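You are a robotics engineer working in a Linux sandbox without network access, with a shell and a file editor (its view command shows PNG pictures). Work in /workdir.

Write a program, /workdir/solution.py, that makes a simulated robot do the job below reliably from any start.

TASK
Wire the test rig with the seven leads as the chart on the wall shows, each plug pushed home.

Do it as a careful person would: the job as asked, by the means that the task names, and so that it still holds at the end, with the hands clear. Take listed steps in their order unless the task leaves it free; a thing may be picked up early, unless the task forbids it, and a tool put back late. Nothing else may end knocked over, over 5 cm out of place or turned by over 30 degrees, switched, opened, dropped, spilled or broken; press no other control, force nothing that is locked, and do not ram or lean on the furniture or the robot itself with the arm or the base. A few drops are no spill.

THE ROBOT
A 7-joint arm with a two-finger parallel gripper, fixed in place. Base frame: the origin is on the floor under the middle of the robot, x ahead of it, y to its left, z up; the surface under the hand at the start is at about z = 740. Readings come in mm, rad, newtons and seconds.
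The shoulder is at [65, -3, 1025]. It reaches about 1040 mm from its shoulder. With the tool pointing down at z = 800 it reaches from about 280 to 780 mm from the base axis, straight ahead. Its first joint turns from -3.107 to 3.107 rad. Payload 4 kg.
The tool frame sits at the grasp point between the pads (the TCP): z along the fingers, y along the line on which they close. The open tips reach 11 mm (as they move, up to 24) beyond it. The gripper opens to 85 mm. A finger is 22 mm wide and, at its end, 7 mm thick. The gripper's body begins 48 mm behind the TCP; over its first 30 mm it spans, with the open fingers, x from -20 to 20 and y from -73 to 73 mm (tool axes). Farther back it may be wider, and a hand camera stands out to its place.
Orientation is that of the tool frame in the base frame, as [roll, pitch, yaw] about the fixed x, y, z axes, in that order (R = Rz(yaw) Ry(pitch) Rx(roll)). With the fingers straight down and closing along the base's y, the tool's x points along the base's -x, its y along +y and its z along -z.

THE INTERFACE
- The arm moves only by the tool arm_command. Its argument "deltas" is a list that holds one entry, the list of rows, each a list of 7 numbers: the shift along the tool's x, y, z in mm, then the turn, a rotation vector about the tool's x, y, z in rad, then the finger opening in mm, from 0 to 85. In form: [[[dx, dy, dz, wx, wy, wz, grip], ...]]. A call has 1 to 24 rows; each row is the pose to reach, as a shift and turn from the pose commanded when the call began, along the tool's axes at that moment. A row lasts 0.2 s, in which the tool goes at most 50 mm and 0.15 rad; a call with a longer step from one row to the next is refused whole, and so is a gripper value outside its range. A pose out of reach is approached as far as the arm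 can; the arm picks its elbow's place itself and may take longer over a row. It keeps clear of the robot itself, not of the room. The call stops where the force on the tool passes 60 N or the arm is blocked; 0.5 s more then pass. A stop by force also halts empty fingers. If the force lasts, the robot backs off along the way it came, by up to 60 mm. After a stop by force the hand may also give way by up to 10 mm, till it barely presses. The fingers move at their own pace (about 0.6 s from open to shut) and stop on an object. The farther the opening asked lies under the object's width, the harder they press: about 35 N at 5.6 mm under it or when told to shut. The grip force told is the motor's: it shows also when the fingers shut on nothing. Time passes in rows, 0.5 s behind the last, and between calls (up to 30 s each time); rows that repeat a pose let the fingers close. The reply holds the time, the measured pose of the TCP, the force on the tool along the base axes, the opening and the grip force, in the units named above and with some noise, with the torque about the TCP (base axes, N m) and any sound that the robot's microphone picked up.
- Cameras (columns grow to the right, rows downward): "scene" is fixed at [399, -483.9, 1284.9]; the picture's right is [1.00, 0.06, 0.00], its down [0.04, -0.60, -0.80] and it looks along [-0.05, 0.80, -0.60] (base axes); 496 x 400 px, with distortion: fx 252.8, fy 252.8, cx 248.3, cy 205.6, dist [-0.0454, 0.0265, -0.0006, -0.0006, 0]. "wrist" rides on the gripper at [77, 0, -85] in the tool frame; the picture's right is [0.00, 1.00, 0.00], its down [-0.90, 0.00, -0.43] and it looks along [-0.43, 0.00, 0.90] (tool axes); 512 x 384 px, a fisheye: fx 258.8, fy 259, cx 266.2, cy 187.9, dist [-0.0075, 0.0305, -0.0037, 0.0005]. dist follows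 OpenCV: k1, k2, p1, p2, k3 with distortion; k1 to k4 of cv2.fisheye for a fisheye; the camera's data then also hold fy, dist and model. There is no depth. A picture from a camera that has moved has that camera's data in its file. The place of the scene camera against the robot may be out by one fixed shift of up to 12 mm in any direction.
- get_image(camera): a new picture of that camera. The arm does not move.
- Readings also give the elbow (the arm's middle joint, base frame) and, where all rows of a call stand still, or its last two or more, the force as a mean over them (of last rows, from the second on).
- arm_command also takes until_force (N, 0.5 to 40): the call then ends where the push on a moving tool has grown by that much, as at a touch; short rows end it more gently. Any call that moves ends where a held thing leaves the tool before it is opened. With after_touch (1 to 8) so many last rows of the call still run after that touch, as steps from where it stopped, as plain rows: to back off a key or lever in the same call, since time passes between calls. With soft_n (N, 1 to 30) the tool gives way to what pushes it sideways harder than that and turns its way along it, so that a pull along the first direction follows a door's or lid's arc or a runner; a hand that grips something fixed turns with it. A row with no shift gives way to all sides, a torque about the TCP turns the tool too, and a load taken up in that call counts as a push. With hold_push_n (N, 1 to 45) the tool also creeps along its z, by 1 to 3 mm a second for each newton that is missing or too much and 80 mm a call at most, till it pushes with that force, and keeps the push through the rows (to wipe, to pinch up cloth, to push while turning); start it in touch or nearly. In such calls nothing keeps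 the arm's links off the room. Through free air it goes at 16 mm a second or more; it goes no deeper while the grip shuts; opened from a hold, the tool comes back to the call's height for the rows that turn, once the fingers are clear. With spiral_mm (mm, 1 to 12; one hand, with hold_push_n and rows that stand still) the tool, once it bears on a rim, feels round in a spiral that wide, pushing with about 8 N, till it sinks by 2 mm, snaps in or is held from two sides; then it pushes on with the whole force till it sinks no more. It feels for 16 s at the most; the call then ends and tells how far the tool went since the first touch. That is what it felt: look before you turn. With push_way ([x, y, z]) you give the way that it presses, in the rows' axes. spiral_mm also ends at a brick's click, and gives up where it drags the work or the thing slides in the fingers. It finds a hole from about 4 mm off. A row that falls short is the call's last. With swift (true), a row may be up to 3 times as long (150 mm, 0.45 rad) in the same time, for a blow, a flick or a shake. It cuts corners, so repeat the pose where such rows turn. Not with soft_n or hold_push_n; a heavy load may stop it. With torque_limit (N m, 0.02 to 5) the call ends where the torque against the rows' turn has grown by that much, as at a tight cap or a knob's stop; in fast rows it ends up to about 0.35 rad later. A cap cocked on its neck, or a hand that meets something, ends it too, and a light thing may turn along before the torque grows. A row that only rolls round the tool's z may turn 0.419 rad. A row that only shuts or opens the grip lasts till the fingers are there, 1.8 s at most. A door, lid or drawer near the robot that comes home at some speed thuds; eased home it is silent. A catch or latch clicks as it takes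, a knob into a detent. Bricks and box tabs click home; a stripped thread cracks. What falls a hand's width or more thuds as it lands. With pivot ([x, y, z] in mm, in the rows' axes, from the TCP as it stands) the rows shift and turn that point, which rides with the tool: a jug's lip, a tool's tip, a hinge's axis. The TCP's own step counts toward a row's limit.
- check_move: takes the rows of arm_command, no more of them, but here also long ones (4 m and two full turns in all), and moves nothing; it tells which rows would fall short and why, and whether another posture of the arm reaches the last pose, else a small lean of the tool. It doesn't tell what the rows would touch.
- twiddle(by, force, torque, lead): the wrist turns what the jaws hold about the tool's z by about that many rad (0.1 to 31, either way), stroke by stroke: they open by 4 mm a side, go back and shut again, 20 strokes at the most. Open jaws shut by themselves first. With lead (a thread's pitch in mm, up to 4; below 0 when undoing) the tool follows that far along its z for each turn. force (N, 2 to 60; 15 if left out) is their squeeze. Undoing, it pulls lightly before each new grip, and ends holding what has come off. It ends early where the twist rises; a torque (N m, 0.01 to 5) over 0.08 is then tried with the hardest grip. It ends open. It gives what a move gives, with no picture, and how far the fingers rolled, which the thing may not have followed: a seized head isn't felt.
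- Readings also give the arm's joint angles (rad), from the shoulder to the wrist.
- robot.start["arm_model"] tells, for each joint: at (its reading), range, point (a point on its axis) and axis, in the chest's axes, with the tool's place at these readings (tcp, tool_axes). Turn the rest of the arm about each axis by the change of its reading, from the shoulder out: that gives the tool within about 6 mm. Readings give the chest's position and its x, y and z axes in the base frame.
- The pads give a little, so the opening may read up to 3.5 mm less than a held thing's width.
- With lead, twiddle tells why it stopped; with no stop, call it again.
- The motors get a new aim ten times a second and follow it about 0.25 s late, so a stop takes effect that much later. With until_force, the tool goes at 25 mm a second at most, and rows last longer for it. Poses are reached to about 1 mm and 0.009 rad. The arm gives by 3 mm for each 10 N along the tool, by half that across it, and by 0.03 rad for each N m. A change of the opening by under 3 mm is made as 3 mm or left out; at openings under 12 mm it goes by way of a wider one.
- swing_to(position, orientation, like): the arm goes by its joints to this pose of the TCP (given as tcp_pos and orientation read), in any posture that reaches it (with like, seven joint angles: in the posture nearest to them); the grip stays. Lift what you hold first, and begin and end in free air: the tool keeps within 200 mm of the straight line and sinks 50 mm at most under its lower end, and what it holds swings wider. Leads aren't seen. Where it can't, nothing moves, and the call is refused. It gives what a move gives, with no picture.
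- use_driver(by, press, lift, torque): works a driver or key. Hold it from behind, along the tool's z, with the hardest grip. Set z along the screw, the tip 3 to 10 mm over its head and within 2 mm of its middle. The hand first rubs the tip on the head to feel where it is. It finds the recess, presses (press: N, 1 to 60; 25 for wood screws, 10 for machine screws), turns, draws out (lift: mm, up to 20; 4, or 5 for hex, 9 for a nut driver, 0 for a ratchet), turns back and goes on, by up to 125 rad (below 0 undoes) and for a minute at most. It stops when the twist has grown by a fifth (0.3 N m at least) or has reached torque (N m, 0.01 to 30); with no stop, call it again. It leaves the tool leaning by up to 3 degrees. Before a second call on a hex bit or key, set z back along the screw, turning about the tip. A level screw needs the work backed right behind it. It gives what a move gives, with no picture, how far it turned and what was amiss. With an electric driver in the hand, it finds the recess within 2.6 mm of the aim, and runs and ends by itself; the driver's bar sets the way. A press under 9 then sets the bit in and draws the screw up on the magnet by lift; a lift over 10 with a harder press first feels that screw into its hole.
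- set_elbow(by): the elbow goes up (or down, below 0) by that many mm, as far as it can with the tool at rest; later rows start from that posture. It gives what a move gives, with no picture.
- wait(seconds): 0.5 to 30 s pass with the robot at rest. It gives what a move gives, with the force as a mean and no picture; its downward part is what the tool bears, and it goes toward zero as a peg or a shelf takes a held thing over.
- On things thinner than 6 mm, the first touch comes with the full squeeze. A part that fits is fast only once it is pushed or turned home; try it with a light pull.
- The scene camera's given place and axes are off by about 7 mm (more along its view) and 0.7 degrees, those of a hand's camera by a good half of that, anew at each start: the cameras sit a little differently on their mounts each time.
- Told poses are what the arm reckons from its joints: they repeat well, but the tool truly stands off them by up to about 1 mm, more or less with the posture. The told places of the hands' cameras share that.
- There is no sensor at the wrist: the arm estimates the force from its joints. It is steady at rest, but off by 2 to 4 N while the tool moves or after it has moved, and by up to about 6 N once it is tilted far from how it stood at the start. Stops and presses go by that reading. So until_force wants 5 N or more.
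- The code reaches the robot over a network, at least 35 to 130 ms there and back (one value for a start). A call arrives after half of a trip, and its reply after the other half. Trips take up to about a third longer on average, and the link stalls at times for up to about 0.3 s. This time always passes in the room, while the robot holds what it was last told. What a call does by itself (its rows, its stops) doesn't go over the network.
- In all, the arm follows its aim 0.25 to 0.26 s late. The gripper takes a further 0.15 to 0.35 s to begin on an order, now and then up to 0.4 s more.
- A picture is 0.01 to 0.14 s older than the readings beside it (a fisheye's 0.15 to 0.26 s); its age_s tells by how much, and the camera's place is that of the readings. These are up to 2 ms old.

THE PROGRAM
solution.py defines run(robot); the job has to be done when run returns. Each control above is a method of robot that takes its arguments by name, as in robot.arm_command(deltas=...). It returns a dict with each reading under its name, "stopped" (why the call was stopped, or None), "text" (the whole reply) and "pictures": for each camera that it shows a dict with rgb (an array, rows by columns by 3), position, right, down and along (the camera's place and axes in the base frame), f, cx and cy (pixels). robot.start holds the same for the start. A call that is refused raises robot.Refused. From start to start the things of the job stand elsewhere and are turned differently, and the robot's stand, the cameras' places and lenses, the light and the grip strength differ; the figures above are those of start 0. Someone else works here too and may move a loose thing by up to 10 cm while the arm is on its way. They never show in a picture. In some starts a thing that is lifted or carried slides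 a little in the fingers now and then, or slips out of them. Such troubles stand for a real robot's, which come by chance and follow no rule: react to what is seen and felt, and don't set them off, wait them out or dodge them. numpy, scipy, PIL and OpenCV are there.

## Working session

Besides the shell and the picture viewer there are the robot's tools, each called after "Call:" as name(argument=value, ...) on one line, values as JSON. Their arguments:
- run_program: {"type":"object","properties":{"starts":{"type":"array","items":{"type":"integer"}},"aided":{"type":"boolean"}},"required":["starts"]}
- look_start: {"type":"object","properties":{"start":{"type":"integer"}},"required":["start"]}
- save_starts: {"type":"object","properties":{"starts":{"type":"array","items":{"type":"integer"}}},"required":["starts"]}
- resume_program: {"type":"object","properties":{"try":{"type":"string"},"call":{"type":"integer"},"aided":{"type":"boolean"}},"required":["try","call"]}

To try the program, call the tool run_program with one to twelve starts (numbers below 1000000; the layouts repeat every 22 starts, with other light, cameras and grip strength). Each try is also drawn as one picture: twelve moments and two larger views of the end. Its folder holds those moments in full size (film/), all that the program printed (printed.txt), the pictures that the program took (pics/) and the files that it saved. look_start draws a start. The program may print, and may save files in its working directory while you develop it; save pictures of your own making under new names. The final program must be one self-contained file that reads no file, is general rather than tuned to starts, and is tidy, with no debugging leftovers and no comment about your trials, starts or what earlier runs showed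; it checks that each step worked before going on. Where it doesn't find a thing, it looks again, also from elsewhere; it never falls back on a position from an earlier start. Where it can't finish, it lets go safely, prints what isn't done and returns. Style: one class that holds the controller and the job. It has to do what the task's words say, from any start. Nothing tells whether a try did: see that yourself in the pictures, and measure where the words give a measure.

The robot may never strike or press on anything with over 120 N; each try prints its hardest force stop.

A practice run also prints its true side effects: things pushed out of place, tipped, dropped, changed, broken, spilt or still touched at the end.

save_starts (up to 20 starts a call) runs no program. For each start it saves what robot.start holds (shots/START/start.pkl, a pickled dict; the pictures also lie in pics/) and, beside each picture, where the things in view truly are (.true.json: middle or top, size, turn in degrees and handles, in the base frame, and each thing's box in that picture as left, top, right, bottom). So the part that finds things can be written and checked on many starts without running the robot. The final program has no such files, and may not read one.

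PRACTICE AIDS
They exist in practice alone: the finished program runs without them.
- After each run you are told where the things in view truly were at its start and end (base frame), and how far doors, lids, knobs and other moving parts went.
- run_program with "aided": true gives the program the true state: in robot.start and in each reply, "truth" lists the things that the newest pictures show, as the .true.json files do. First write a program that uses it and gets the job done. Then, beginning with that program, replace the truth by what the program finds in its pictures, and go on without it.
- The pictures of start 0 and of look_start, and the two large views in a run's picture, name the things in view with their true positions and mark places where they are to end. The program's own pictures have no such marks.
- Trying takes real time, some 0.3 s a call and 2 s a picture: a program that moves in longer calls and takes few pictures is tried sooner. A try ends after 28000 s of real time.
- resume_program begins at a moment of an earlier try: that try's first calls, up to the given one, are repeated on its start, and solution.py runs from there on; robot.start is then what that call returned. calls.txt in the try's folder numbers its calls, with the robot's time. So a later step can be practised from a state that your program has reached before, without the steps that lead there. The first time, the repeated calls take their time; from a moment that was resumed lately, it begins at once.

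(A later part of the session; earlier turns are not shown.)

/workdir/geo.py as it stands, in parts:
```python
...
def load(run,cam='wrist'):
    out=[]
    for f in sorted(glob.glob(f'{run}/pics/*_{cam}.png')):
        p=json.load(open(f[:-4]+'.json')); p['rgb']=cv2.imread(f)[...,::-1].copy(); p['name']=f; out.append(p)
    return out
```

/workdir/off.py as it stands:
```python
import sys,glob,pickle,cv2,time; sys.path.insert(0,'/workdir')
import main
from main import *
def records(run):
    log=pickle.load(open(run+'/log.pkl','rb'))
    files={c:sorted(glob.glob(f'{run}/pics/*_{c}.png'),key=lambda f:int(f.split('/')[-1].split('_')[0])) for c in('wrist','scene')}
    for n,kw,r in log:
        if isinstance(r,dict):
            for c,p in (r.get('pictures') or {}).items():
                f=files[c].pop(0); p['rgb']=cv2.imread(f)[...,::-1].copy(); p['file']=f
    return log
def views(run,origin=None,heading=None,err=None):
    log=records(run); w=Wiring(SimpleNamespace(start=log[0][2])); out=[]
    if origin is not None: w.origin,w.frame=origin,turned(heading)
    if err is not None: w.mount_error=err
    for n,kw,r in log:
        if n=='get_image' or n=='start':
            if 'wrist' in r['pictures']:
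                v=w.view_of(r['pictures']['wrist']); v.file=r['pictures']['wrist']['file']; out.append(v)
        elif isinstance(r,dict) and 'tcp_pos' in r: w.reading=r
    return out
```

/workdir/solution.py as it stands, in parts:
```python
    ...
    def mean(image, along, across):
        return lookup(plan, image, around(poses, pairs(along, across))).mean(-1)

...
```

View /workdir/runs/010_start2/film.png

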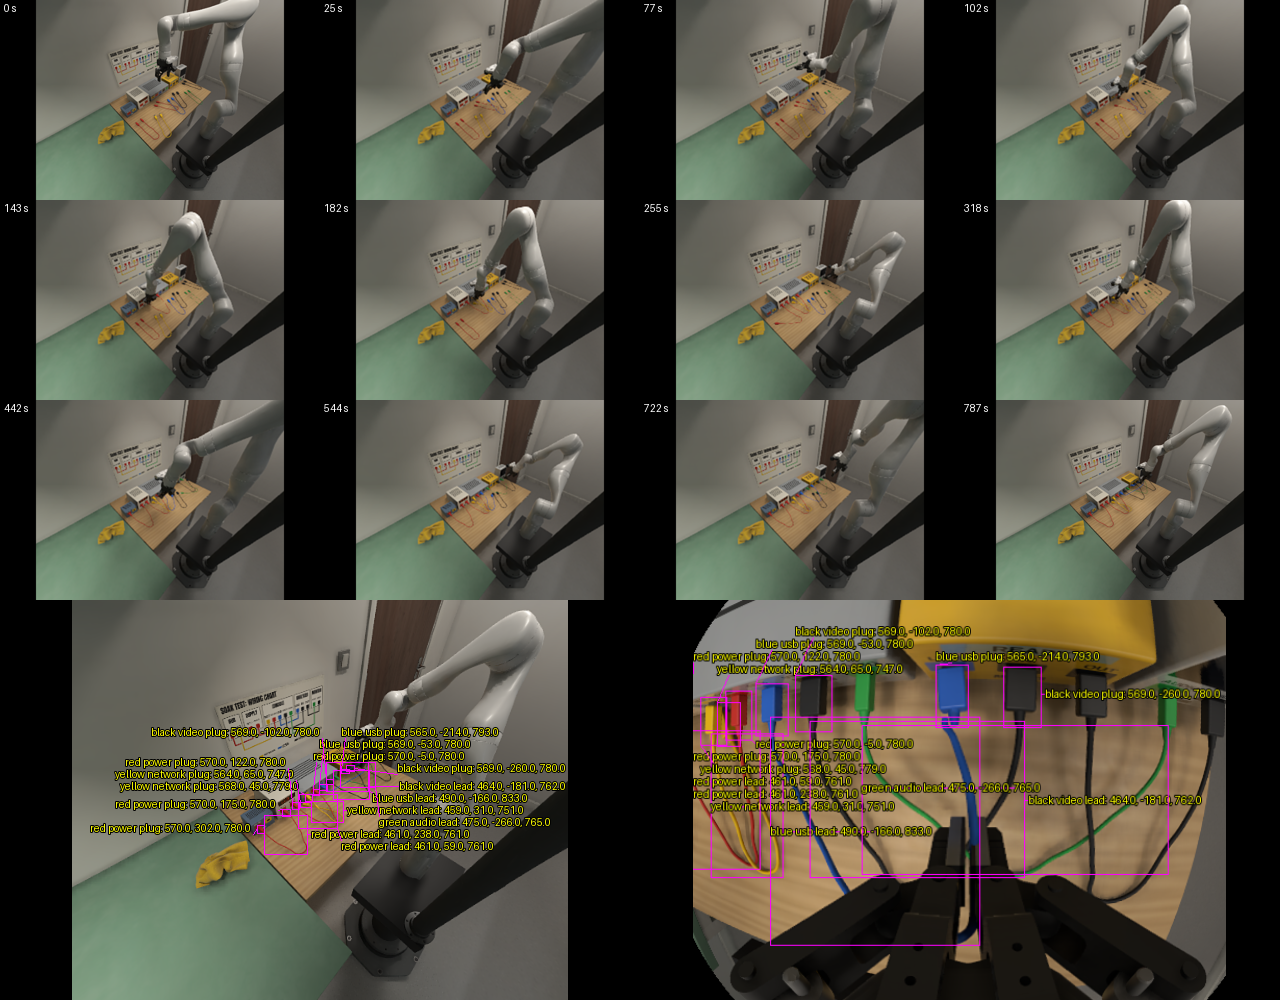

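```bash
cd /workdir && ls runs/010_start2 && ls runs/010_start2/pics | grep png | wc -l && cat > t16.py <<'E'
from off import *
log=records(sys.argv[1])
t=0
for i,(n,kw,r) in enumerate(log):
    if isinstance(r,dict) and 'time' in r: t=r['time']; last=r
    if n=='get_image':
        print(i,round(t),r['pictures']['wrist']['file'].split('/')[-1][:4],np.round(last['tcp_pos']).astype(int),last['width'],end=' | ')
E
python3 t16.py runs/010_start2; cat mont.py
```

```text
calls.txt
film
film.png
log.pkl
pics
printed.txt
solution.py
106
2 9 003_ [ 393  -47 1000] 85.3 | 5 14 007_ [397 231 979] 85.3 | 7 16 009_ [458 160 853] 85.3 | 9 19 012_ [459 300 852] 85.3 | 12 26 016_ [396  40 979] 85.3 | 14 29 018_ [458 -30 853] 85.3 | 16 32 021_ [458 110 853] 85.3 | 19 45 025_ [ 397 -160  980] 85.3 | 21 47 027_ [ 458 -230  853] 85.3 | 23 50 030_ [458 -90 853] 85.3 | 26 64 034_ [ 397 -350  979] 85.3 | 28 67 036_ [ 458 -420  852] 85.3 | 30 70 039_ [ 458 -280  853] 85.3 | 32 73 041_ [392 -64 978] 85.3 | 34 77 044_ [ 605  -63 1047] 85.3 | 38 86 049_ [ 392 -253  979] 0.0 | 41 91 053_ [391 127 980] 0.0 | 43 96 056_ [513  19 839] 26.7 | 47 101 060_ [529  27 772] 13.2 | 50 104 064_ [530  -5 821] 13.2 | 60 118 076_ [392 127 979] 0.0 | 62 121 079_ [ 392 -254  979] 0.0 | 64 126 081_ [498  69 839] 26.7 | 68 130 086_ [513  76 771] 12.7 | 71 133 089_ [530 122 821] 12.7 | 89 160 110_ [392 127 979] 0.0 | 92 167 114_ [ 392 -253  978] 0.0 | 94 172 117_ [398 171 839] 30.0 | 98 176 121_ [407 173 772] 15.9 | 101 180 124_ [517  42 821] 15.9 | 111 194 136_ [392 126 979] 0.0 | 114 200 139_ [ 391 -254  979] 0.0 | 116 205 142_ [458 259 839] 26.7 | 120 209 146_ [474 258 772] 12.7 | 123 212 149_ [530 174 822] 12.7 | 133 226 160_ [392 126 979] 0.0 | 136 232 164_ [ 391 -253  979] 0.0 | 138 236 166_ [ 483 -436  816]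 34.8 | 142 241 170_ [ 530 -424  767] 20.8 | 145 244 174_ [ 522 -430  818] 20.8 | 171 278 202_ [ 391 -253  978] 0.0 | 174 285 206_ [392 126 979] 0.0 | 176 289 208_ [470 289 839] 26.7 | 180 293 212_ [480 302 772] 12.7 | 183 297 215_ [531 302 822] 13.2 | 193 311 226_ [392 127 979] 0.0 | 195 314 228_ [ 392 -254  979] 0.0 | 197 318 231_ [526  44 835] 30.0 | 205 334 239_ [392 127 979] 0.0 | 208 343 243_ [ 392 -254  979] 0.0 | 210 346 245_ [ 465 -365  835] 34.8 | 214 351 249_ [ 495 -371  772] 20.8 | 217 354 252_ [ 527 -311  822] 20.8 | 233 376 270_ [ 392 -253  979] 0.0 | 236 382 273_ [391 127 978] 0.0 | 238 388 275_ [ 365 -295  825] 25.9 | 242 393 279_ [ 405 -306  768] 11.9 | 245 396 283_ [ 519 -378  818] 11.9 | 255 410 293_ [ 392 -254  978] 0.0 | 258 416 296_ [392 126 978] 0.0 | 260 420 299_ [449 -46 839] 32.1 | 264 424 303_ [469 -46 772] 18.1 | 267 427 306_ [531 -54 822] 18.1 | 277 442 317_ [392 126 980] 0.0 | 279 445 319_ [ 391 -254  979] 0.0 | 281 449 321_ [ 555 -315  838] 34.8 | 284 452 324_ [ 391 -253  978] 0.0 | 287 458 327_ [392 127 979] 0.0 | 289 462 329_ [527  44 835] 30.0 | 297 477 338_ [392 127 979] 32.7 | 299 480 340_ [ 392 -253  979] 32.7 | 301 485 342_ [ 436 -248  838] 25.7 | 305 490 346_ [ 447 -236  771] 11.9 | 308 493 350_ [ 525 -150  822] 11.9 | 319 508 361_ [ 391 -253  979] 0.0 | 321 512 363_ [391 127 979] 0.0 | 323 517 366_ [ 496 -421  825] 34.8 | 327 521 370_ [ 530 -448  768] 21.3 | 330 525 373_ [ 525 -431  818] 21.3 | 357 563 401_ [ 392 -254  979] 0.0 | 360 569 404_ [391 127 979] 0.0 | 362 574 407_ [ 449 -395  825] 34.8 | 366 578 411_ [ 475 -428  768] 20.8 | 369 582 414_ [ 524 -430  818] 20.8 | 396 630 442_ [ 392 -253  978] 0.0 | 399 636 445_ [392 127 978] 0.0 | 401 640 448_ [ 478 -119  839] 32.1 | 405 644 452_ [ 486 -120  771] 18.1 | 408 648 455_ [ 520 -214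  822] 18.1 | 419 666 466_ [ 391 -253  979] 0.0 | 422 672 469_ [392 127 979] 0.0 | 424 677 472_ [ 451 -395  826] 34.8 | 428 682 476_ [ 475 -428  768] 20.8 | 431 686 479_ [ 524 -430  817] 20.8 | 451 722 500_ [ 392 -254  979] 0.0 | 454 728 503_ [392 127 979] 0.0 | 456 731 505_ [ 481 -146  839] 34.8 | 460 736 509_ [ 489 -146  772] 20.8 | 463 739 512_ [ 521 -102  822] 21.3 | 473 755 522_ [ 392 -254  979] 0.0 | 476 761 526_ [391 127 979] 0.0 | 478 764 528_ [ 483 -203  839] 34.8 | 482 769 532_ [ 499 -214  772] 20.8 | 485 772 535_ [ 531 -261  822] 20.8 | import sys,cv2,numpy as np,os
# usage: mont.py out cols scale files...
def mont(out,cols,scale,files,crop=None):
    ims=[]
    for f in files:
        a=cv2.imread(f) if isinstance(f,str) else f
        if crop: a=a[crop[1]:crop[3],crop[0]:crop[2]]
        a=cv2.resize(a,None,fx=scale,fy=scale,interpolation=cv2.INTER_CUBIC)
        if isinstance(f,str): cv2.putText(a,os.path.basename(f)[:-4],(5,18),0,0.6,(0,255,255),1)
        ims.append(a)
    H=max(i.shape[0] for i in ims); W=max(i.shape[1] for i in ims)
    rows=(len(ims)+cols-1)//cols
    o=np.zeros((rows*H,cols*W,3),np.uint8)
    for k,a in enumerate(ims): o[k//cols*H:k//cols*H+a.shape[0],k%cols*W:k%cols*W+a.shape[1]]=a
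    cv2.imwrite(out,o)
if __name__=='__main__':
    mont(sys.argv[1],int(sys.argv[2]),float(sys.argv[3]),sys.argv[4:])
```

```bash
cd /workdir && P=runs/010_start2/pics; python3 mont.py v/a.png 3 1.25 $P/231_wrist.png $P/329_wrist.png $P/526_wrist.png $P/174_wrist.png $P/373_wrist.png $P/535_wrist.png; sed -n 195,206p runs/010_start2/calls.txt | cut -c1-300; python3 - <<'E'
import pickle,numpy as np
log=pickle.load(open('/workdir/runs/010_start2/log.pkl','rb'))
for i in list(range(196,205))+list(range(288,297)):
    n,kw,r=log[i]
    if 'tcp_pos' in r: print(i,n,{k:v for k,v in kw.items() if k!='deltas'},len(kw.get('deltas',[[]])[0]),r['time'],r['tcp_pos'],r['contact_force'],r['width'],r['stopped'])
E
```

```text
195 314.3 s get_image
196 318.4 s arm_command
197 318.5 s get_image
198 319.7 s arm_command
199 320.9 s arm_command
200 322.4 s arm_command
201 323.5 s arm_command
202 324.7 s arm_command
203 328.1 s arm_command
204 333.7 s swing_to
205 333.8 s get_image
206 336.6 s arm_command
196 arm_command {} 10 318.4 [526.3, 44.5, 835.2] [-1.4, 0.0, 1.1] 30.0 None
198 arm_command {} 3 319.7 [543.7, 55.1, 790.8] [-3.8, -2.7, 9.2] 28.1 None
199 arm_command {'until_force': 10} 1 320.9 [548.4, 60.0, 777.9] [-7.5, -3.1, 13.4] 31.6 None
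200 arm_command {} 4 322.4 [548.6, 60.1, 777.4] [-7.9, -2.7, 13.6] 32.1 None
201 arm_command {} 2 323.5 [530.2, 48.7, 821.7] [-1.2, 1.1, 0.9] 28.1 None
202 arm_command {} 1 324.7 [530.4, 48.7, 821.7] [-1.1, 1.1, 0.9] 0.0 None
203 arm_command {} 7 328.1 [391.6, 126.7, 978.3] [-0.7, -0.4, -0.3] 0.0 None
204 swing_to {'position': [391.7243572434078, 126.61429871892045, 978.7905761971213], 'like': [0.5110403726167162, -0.0064694633120349065, 0.0, 2.1676939230409253, 0.26590815096442166, 0.6905244666194184, -0.6922315524671727], 'orientation': [3.141592653589793, -0.34906585039886595, -0.00034253023213937084]} 0 333.7 [391.5, 126.8, 978.6] [-0.5, 1.1, 0.5] 0.0 None
288 arm_command {} 7 461.5 [527.0, 44.2, 835.0] [-1.9, 0.4, 1.9] 30.0 None
290 arm_command {} 3 463.0 [545.2, 53.8, 791.1] [-3.2, -4.2, 9.7] 28.1 None
291 arm_command {'until_force': 10} 1 464.8 [551.1, 58.2, 777.3] [-5.5, -3.9, 14.0] 32.7 None
292 arm_command {} 4 466.2 [551.1, 58.3, 777.3] [-5.8, -3.9, 13.8] 32.7 None
293 arm_command {} 2 467.2 [531.1, 47.8, 821.3] [-0.1, 0.3, 1.2] 32.7 None
294 arm_command {} 1 472.8 [531.3, 48.0, 821.5] [-0.4, 0.8, 1.8] 32.7 None
295 arm_command {} 7 474.8 [391.5, 126.7, 979.0] [-0.6, 0.0, 0.7] 32.7 None
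296 swing_to {'position': [391.7243572434078, 126.61429871892045, 978.7905761971213], 'like': [0.5110403726167162, -0.0064694633120349065, 0.0, 2.1676939230409253, 0.26590815096442166, 0.6905244666194184, -0.6922315524671727], 'orientation': [3.141592653589793, -0.34906585039886595, -0.00034253023213937084]} 0 477.2 [391.6, 126.7, 978.8] [-0.6, 0.1, 0.8] 32.7 None
```

View /workdir/v/a.png

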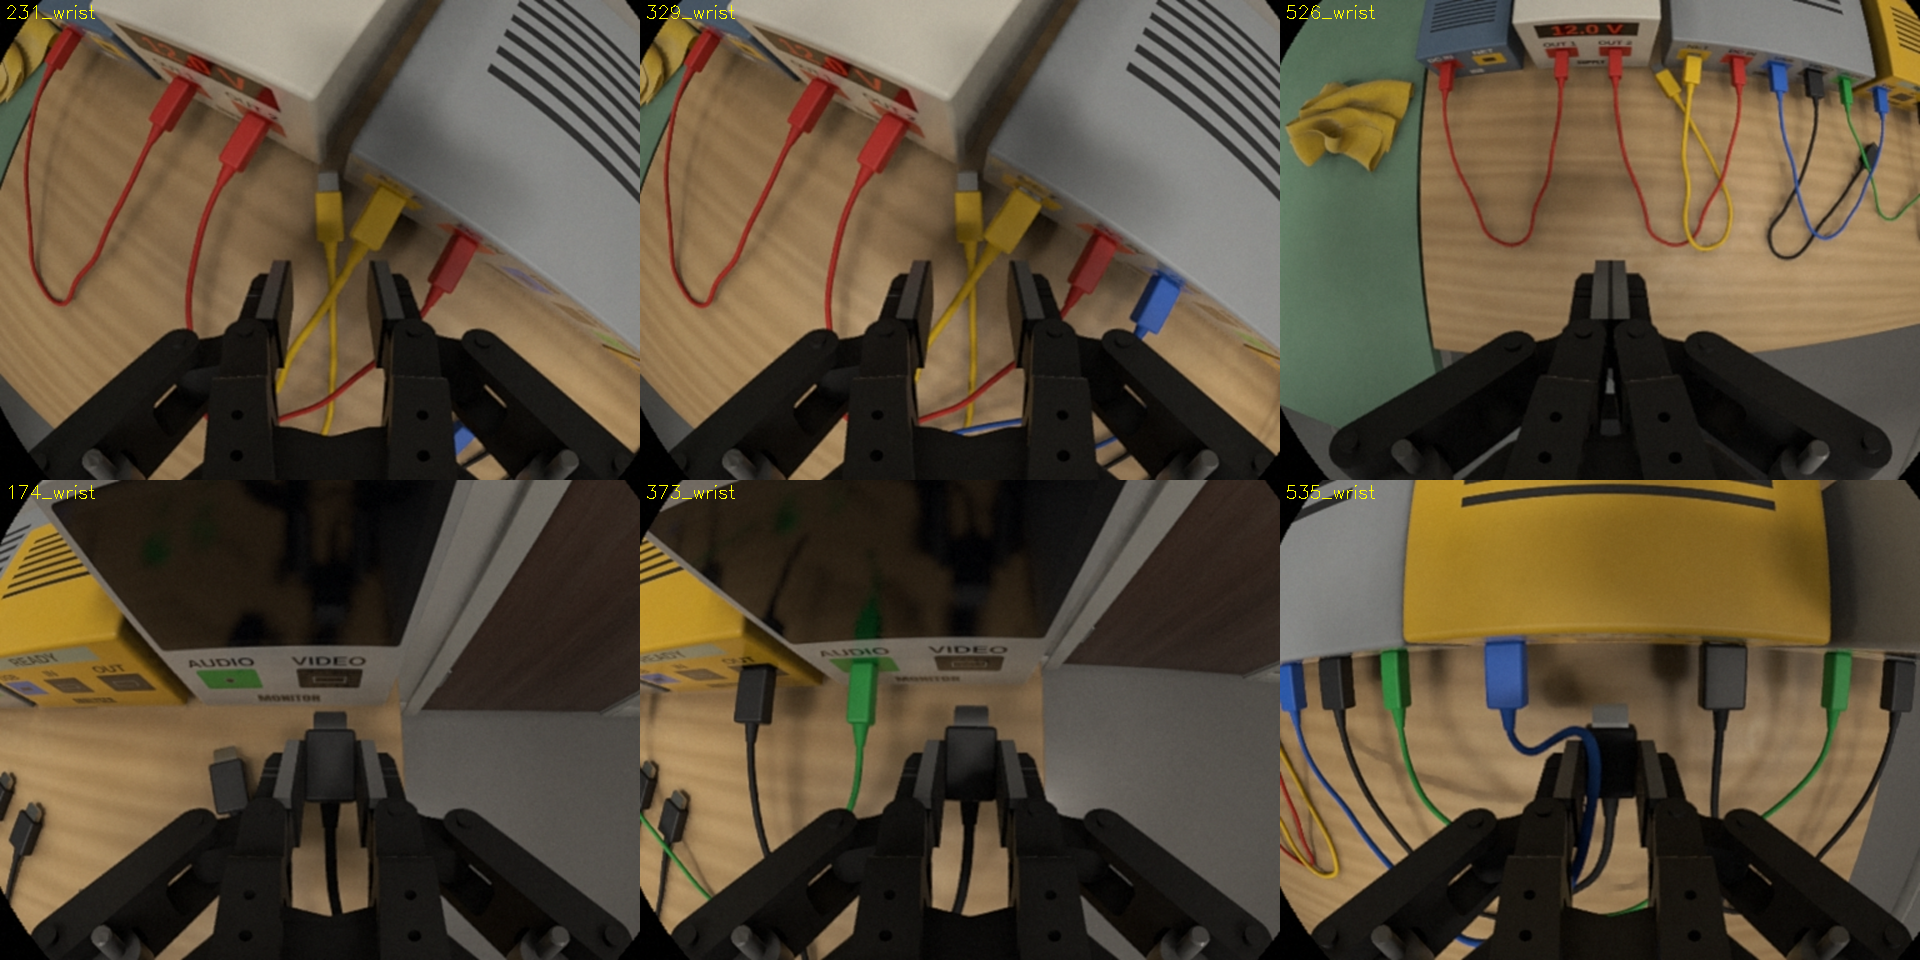

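```bash
cd /workdir && python3 - <<'E'
import pickle,numpy as np
np.set_printoptions(linewidth=200,suppress=True,precision=2)
log=pickle.load(open('/workdir/runs/010_start2/log.pkl','rb'))
t=0;tot={}
for i,(n,kw,r) in enumerate(log):
    if 'tcp_pos' in r:
        dt=r['time']-t;t=r['time']; rows=len(kw.get('deltas',[[]])[0])
        tot[n]=tot.get(n,0)+dt
        if i<100: print(i,n[:5],rows,round(dt,1),np.round(r['tcp_pos']).astype(int),np.array(r['joint angles']),round(r['elbow'][2]))
print(tot, sum(n=='swing_to' for n,_,_ in log))
E
```

```text
0 start 0 0.0 [ 479   19 1031] [-0.68  0.51 -1.13  1.55  0.46  1.39  2.65] 1395
1 swing 0 8.6 [ 393  -47 1000] [-0.15 -0.15  0.01  2.26 -0.03  0.6   0.07] 1441
3 arm_c 8 2.8 [397 231 979] [ 0.26  0.2  -0.61  1.98  0.52  0.83 -1.17] 1438
4 swing 0 2.5 [397 231 979] [ 0.74  0.15 -0.04  1.99  0.37  0.78 -1.02] 1441
6 arm_c 7 2.1 [458 160 853] [ 0.35  0.39  0.04  2.37  0.66 -0.17 -0.51] 1414
8 arm_c 11 3.0 [459 300 852] [ 1.53  0.81  0.93  1.82 -0.19  0.62 -1.18] 1310
10 arm_c 9 2.5 [397  40 979] [ 1.43 -0.22  1.09  2.25  0.48  0.7  -0.64] 1437
11 swing 0 4.0 [396  40 979] [ 0.23 -0.07  0.07  2.23  0.1   0.64 -0.24] 1445
13 arm_c 7 3.4 [458 -30 853] [-0.94  0.53 -0.75  2.34 -0.88  0.04  1.7 ] 1391
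15 arm_c 11 2.9 [458 110 853] [-0.06  0.67 -0.94  2.22 -1.69 -1.02  0.76] 1359
17 arm_c 9 3.0 [ 396 -160  979] [-1.56  1.04 -2.02  2.09 -2.02 -1.38  2.44] 1242
18 swing 0 10.3 [ 397 -160  980] [-0.6   0.05  0.01  2.12 -0.3   0.71  0.81] 1445
20 arm_c 7 2.2 [ 458 -230  853] [-1.18  0.61 -0.45  1.97 -0.53  0.52  1.76] 1370
22 arm_c 11 2.9 [458 -90 853] [-0.72  0.55 -0.87  2.4  -1.33 -0.65  0.99] 1387
24 arm_c 9 4.1 [ 396 -350  978] [-1.73  1.17 -1.87  1.7  -1.99 -1.44  3.06] 1196
25 swing 0 10.2 [ 397 -350  979] [-1.    0.35 -0.02  1.72 -0.36  0.9   1.19] 1420
27 arm_c 7 2.1 [ 458 -420  852] [-1.21  0.84 -0.22  1.4  -0.45  0.95  1.82] 1308
29 arm_c 11 2.9 [ 458 -280  853] [-0.95  0.5  -0.36  2.19 -1.1  -0.08  1.31] 1395
31 arm_c 8 3.3 [392 -64 978] [-0.01 -0.07  0.25  2.24 -0.11  0.64  0.33] 1445
33 arm_c 9 4.3 [ 605  -63 1047] [ 0.47  0.32  0.89  2.37 -2.49  0.81  2.56] 1422
35 arm_c 1 1.8 [ 605  -63 1048] [ 0.47  0.32  0.89  2.37 -2.49  0.81  2.56] 1423
36 arm_c 9 3.3 [ 391 -253  979] [-0.01  0.25  1.03  1.99 -0.66  0.93  1.38] 1431
37 swing 0 3.3 [ 392 -253  979] [-0.83  0.18  0.03  1.96 -0.38  0.8   1.09] 1439
39 arm_c 10 3.2 [391 127 979] [-0.21  0.02 -0.72  2.15  0.28  0.69 -0.7 ] 1446
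40 swing 0 2.7 [391 127 980] [-0.21  0.02 -0.71  2.15  0.28  0.69 -0.7 ] 1446
42 arm_c 7 4.8 [513  19 839] [-0.48  0.59 -0.61  2.01  0.51  0.43  0.02] 1377
44 arm_c 3 1.5 [525  25 787] [-0.37  0.7  -0.48  2.01  0.59  0.31 -0.02] 1348
45 arm_c 1 1.2 [529  27 771] [-0.34  0.73 -0.43  2.    0.61  0.27 -0.04] 1340
46 arm_c 4 1.8 [529  27 772] [-0.34  0.73 -0.44  2.    0.61  0.27 -0.03] 1339
48 arm_c 3 1.3 [521  26 826] [-0.46  0.63 -0.61  1.99  0.55  0.43  0.01] 1366
49 arm_c 7 2.0 [530  -5 821] [-0.22  0.57 -0.28  2.01  0.47  0.34 -0.43] 1380
51 arm_c 6 1.9 [550  -5 805] [-0.2   0.63 -0.26  1.96  0.48  0.33 -0.43] 1365
52 arm_c 6 1.8 [558  -5 805] [-0.2   0.65 -0.27  1.92  0.47  0.37 -0.42] 1361
53 arm_c 4 1.4 [560  -5 805] [-0.21  0.65 -0.28  1.91  0.47  0.39 -0.41] 1360
54 arm_c 4 1.5 [564  -5 805] [-0.21  0.66 -0.28  1.89  0.47  0.39 -0.41] 1358
55 arm_c 2 1.0 [563  -5 805] [-0.2   0.65 -0.27  1.91  0.47  0.37 -0.41] 1360
56 arm_c 4 2.0 [563  -5 805] [-0.2   0.65 -0.27  1.91  0.47  0.37 -0.41] 1360
57 arm_c 2 1.0 [549  -5 858] [-0.29  0.54 -0.38  1.91  0.43  0.5  -0.38] 1387
58 arm_c 1 1.2 [549  -6 858] [-0.29  0.54 -0.38  1.91  0.43  0.5  -0.38] 1387
59 arm_c 7 2.0 [392 127 979] [-0.03  0.01 -0.53  2.15  0.27  0.69 -0.69] 1446
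61 arm_c 10 3.1 [ 392 -254  979] [-0.62  0.18  0.27  1.97 -0.43  0.82  1.15] 1439
63 arm_c 10 5.0 [498  69 839] [ 0.12  0.47  0.04  2.08 -0.31  0.36  0.6 ] 1399
65 arm_c 3 1.3 [510  74 786] [ 0.09  0.61 -0.02  2.08 -0.34  0.21  0.62] 1369
66 arm_c 1 1.3 [513  75 771] [ 0.08  0.66 -0.04  2.08 -0.34  0.17  0.63] 1358
67 arm_c 4 1.8 [513  76 771] [ 0.09  0.66 -0.03  2.08 -0.35  0.17  0.62] 1358
69 arm_c 3 1.3 [506  76 826] [ 0.15  0.51  0.04  2.07 -0.31  0.32  0.57] 1391
70 arm_c 6 1.8 [530 122 821] [ 0.58  0.59  0.4   1.97 -0.39  0.38  0.08] 1372
72 arm_c 6 1.9 [550 122 805] [ 0.54  0.65  0.36  1.92 -0.41  0.37  0.1 ] 1358
73 arm_c 6 1.8 [556 121 804] [ 0.53  0.67  0.37  1.88 -0.4   0.42  0.09] 1353
74 arm_c 2 1.0 [551 122 805] [ 0.54  0.65  0.36  1.92 -0.41  0.38  0.09] 1358
75 arm_c 3 1.2 [550 122 802] [ 0.53  0.66  0.36  1.92 -0.41  0.37  0.1 ] 1356
76 arm_c 6 1.8 [555 122 803] [ 0.53  0.67  0.36  1.88 -0.4   0.41  0.09] 1353
77 arm_c 2 1.0 [550 122 803] [ 0.53  0.66  0.36  1.92 -0.41  0.37  0.09] 1356
78 arm_c 3 1.2 [550 121 808] [ 0.54  0.65  0.36  1.92 -0.4   0.38  0.09] 1359
79 arm_c 6 1.8 [557 122 805] [ 0.53  0.67  0.36  1.88 -0.4   0.42  0.09] 1354
80 arm_c 4 1.4 [559 122 805] [ 0.53  0.67  0.37  1.86 -0.39  0.43  0.08] 1352
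81 arm_c 4 1.4 [560 122 805] [ 0.53  0.68  0.37  1.85 -0.39  0.45  0.08] 1351
82 arm_c 4 1.6 [564 122 805] [ 0.52  0.68  0.37  1.84 -0.39  0.46  0.08] 1350
83 arm_c 2 1.0 [563 122 804] [ 0.52  0.67  0.36  1.87 -0.4   0.41  0.09] 1353
84 arm_c 4 2.3 [564 122 804] [ 0.52  0.67  0.36  1.87 -0.4   0.41  0.09] 1353
85 arm_c 2 0.9 [549 122 860] [ 0.59  0.55  0.44  1.87 -0.33  0.53  0.03] 1382
86 arm_c 1 1.2 [549 121 860] [ 0.59  0.55  0.44  1.87 -0.33  0.53  0.03] 1382
87 arm_c 7 2.2 [391 127 979] [ 1.17 -0.02  0.66  2.19  0.29  0.69 -0.71] 1446
88 swing 0 2.6 [392 127 979] [ 0.79 -0.01  0.28  2.17  0.27  0.69 -0.69] 1446
90 arm_c 10 3.5 [ 392 -254  979] [ 0.04  0.27  1.1   1.99 -0.68  0.95  1.41] 1428
91 swing 0 3.6 [ 392 -253  978] [-0.84  0.18  0.01  1.97 -0.37  0.8   1.09] 1439
93 arm_c 12 5.2 [398 171 839] [ 1.01  0.44  0.48  2.21  0.02  0.37 -0.92] 1404
95 arm_c 3 1.4 [404 174 787] [ 0.95  0.59  0.42  2.23 -0.05  0.21 -0.93] 1373
96 arm_c 1 1.2 [407 173 772] [ 0.92  0.63  0.39  2.23 -0.06  0.17 -0.93] 1363
97 arm_c 4 1.8 [407 173 772] [ 0.92  0.63  0.39  2.23 -0.06  0.17 -0.93] 1363
99 arm_c 3 1.3 [400 173 827] [ 1.02  0.48  0.49  2.21 -0.02  0.34 -0.94] 1397
{'start': 0.0, 'swing_to': 128.79999999999978, 'arm_command': 658.1000000000001} 29
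```

```bash
cd /workdir && P=runs/010_start2/pics; python3 mont.py v/a.png 3 1.25 $P/053_wrist.png $P/076_wrist.png $P/293_wrist.png $P/361_wrist.png $P/448_wrist.png $P/528_wrist.png
```

```text
(no output)
```

View /workdir/v/a.png

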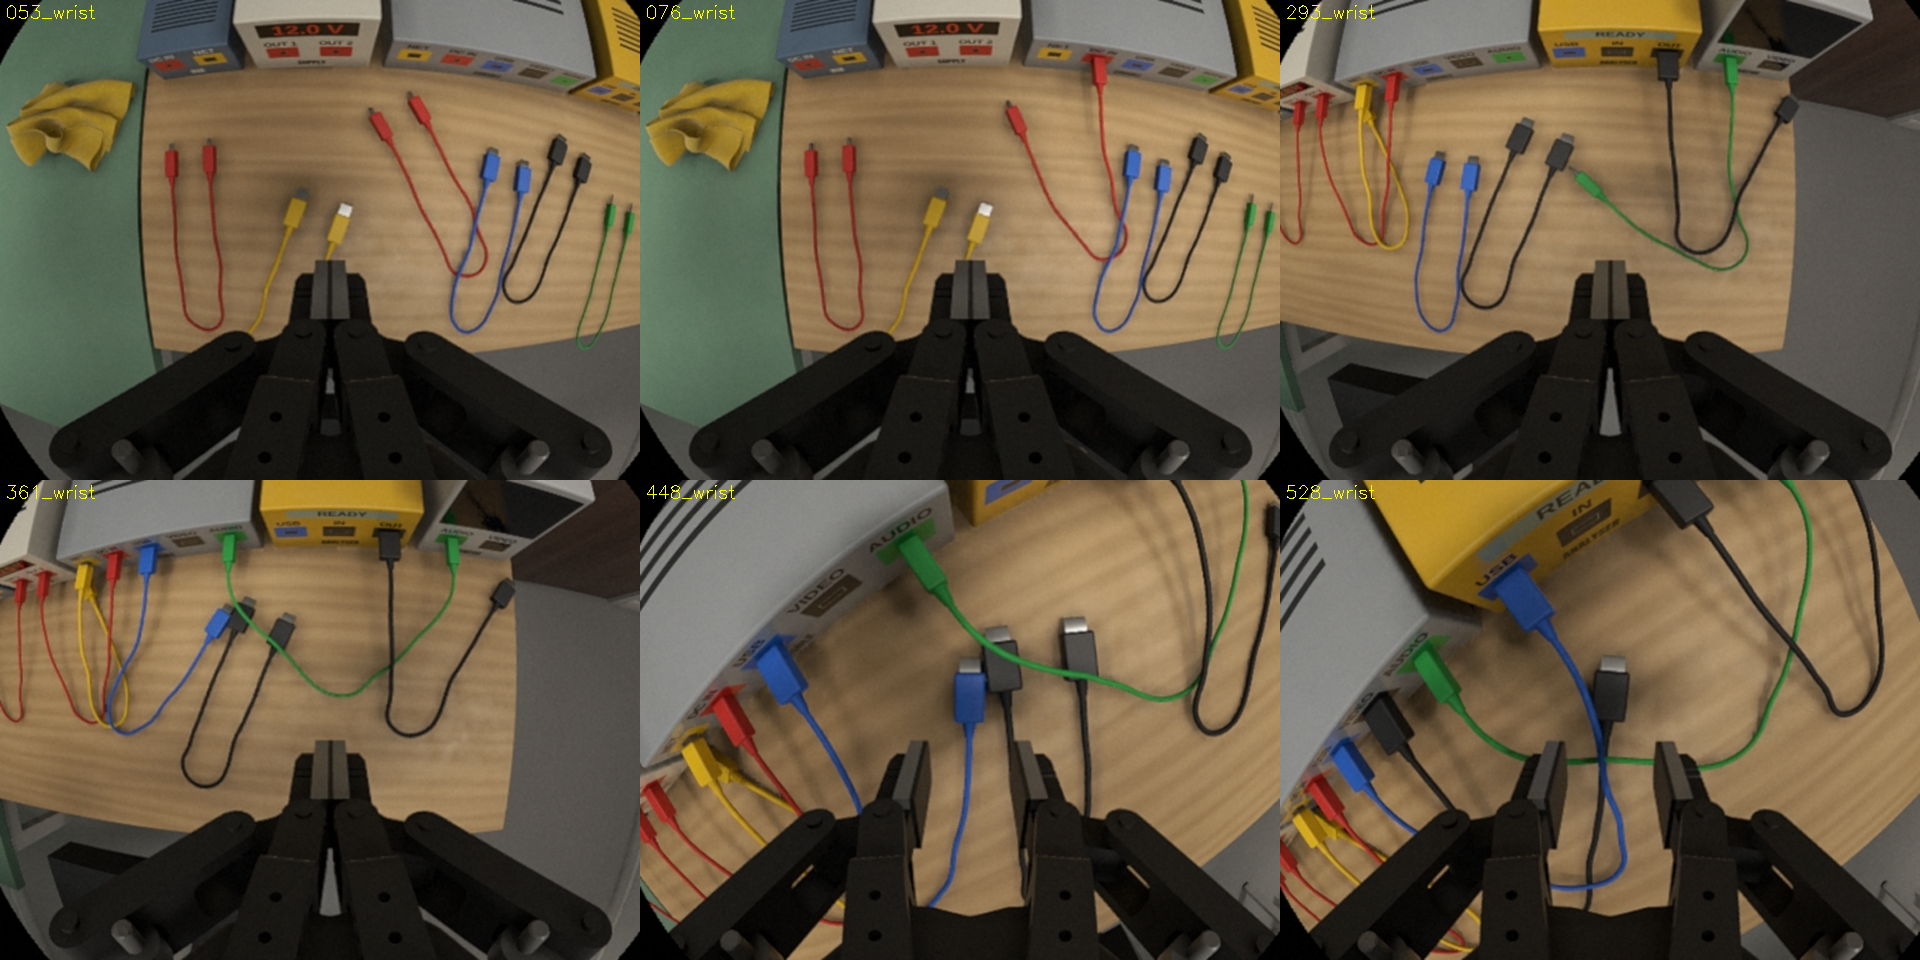

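```bash
cd /workdir && python3 - <<'E'
import cv2,numpy as np
im=cv2.imread('runs/010_start2/pics/076_wrist.png')[...,::-1].astype(int)
for n,(x,y) in dict(yel=(236,170),hi=(271,180),hi2=(270,184),cab=(263,203),wood=(290,185),wood2=(255,185),wood3=(200,120),red=(168,127),blue=(394,130),blk=(447,119)).items():
    print(n,im[y-1:y+2,x-1:x+2].mean((0,1)).round())
E
cat t11.py; grep -n "def run" -A12 solution.py | tail -20
```

```text
yel [161. 128.  35.]
hi [189. 154.  59.]
hi2 [187. 152.  59.]
cab [158. 128.  52.]
wood [156. 130.  97.]
wood2 [126. 103.  78.]
wood3 [139. 109.  75.]
red [147.  46.  39.]
blue [ 62. 104. 185.]
blk [63. 61. 59.]
from off import *
from mont import mont
COL=dict(red=(0,0,255),yellow=(0,255,255),blue=(255,100,0),green=(0,255,0),black=(255,255,255))
def draw(v,plugs,k=1.0,layers=False):
    P=grid(748*UP,ahead(0),ahead(np.pi/2),steps(20,-350,-1/k),steps(480,-440,-1/k))
    im=sample(v,v.rgb,P)[...,::-1].copy()
    if layers: im=np.clip(plan_of(v,748,(-350,-440),(20,480),1/k).layers[::-1,::-1]@np.array([COL[c] for c in COLOURS],np.float32),0,255).astype(np.uint8)
    for p in plugs:
        w=PLUGS[p.colour][0]/2
        q=around(np.r_[p.spot,p.heading],[(15,w),(24,0),(15,-w),(-15,-w),(-15,w)])
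        px=np.stack([(480-q[:,1])*k,(20-q[:,0])*k],1)
        cv2.polylines(im,[(px*16).astype(np.int32)],True,(255,255,255),1,cv2.LINE_AA,4)
        cv2.putText(im,'%s%.2f'%(p.colour[2],p.score),tuple((px[1]+[-15,-4]).astype(int)),0,0.4,(255,0,255))
    return im
if __name__=='__main__':
  ims=[]
  for run in sys.argv[1:]:
    o,h,err,S=pickle.load(open(run+'/rig.pkl','rb')); V=views(run,o,h,err)
    for v in (V[1],):
        t=time.time(); pl=find_plugs(v,COLOURS); print(run,len(pl),round(time.time()-t,2))
        ims+=[draw(v,pl),draw(v,[],layers=True)]
  mont('v/a.png',2,1,ims)
918-    Wiring(robot).work()
919-
920-
921-class _Rec:
922-    def __init__(s, r):
923-        s.r = r; s.start = r.start; s.Refused = r.Refused; s.log = [('start', {}, s.lean(r.start))]
924-    def lean(s, rep):
925-        rep = dict(rep)
926-        if rep.get('pictures'):
927-            rep['pictures'] = {c: {k: v for k, v in p.items() if k != 'rgb'} for c, p in rep['pictures'].items()}
928-        return rep
929-    def __getattr__(s, name):
--
941:def run(robot):
942-    import pickle
943-    rec = _Rec(robot)
944-    try:
945-        _run(rec)
946-    finally:
947-        pickle.dump(rec.log, open('log.pkl', 'wb'))
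```

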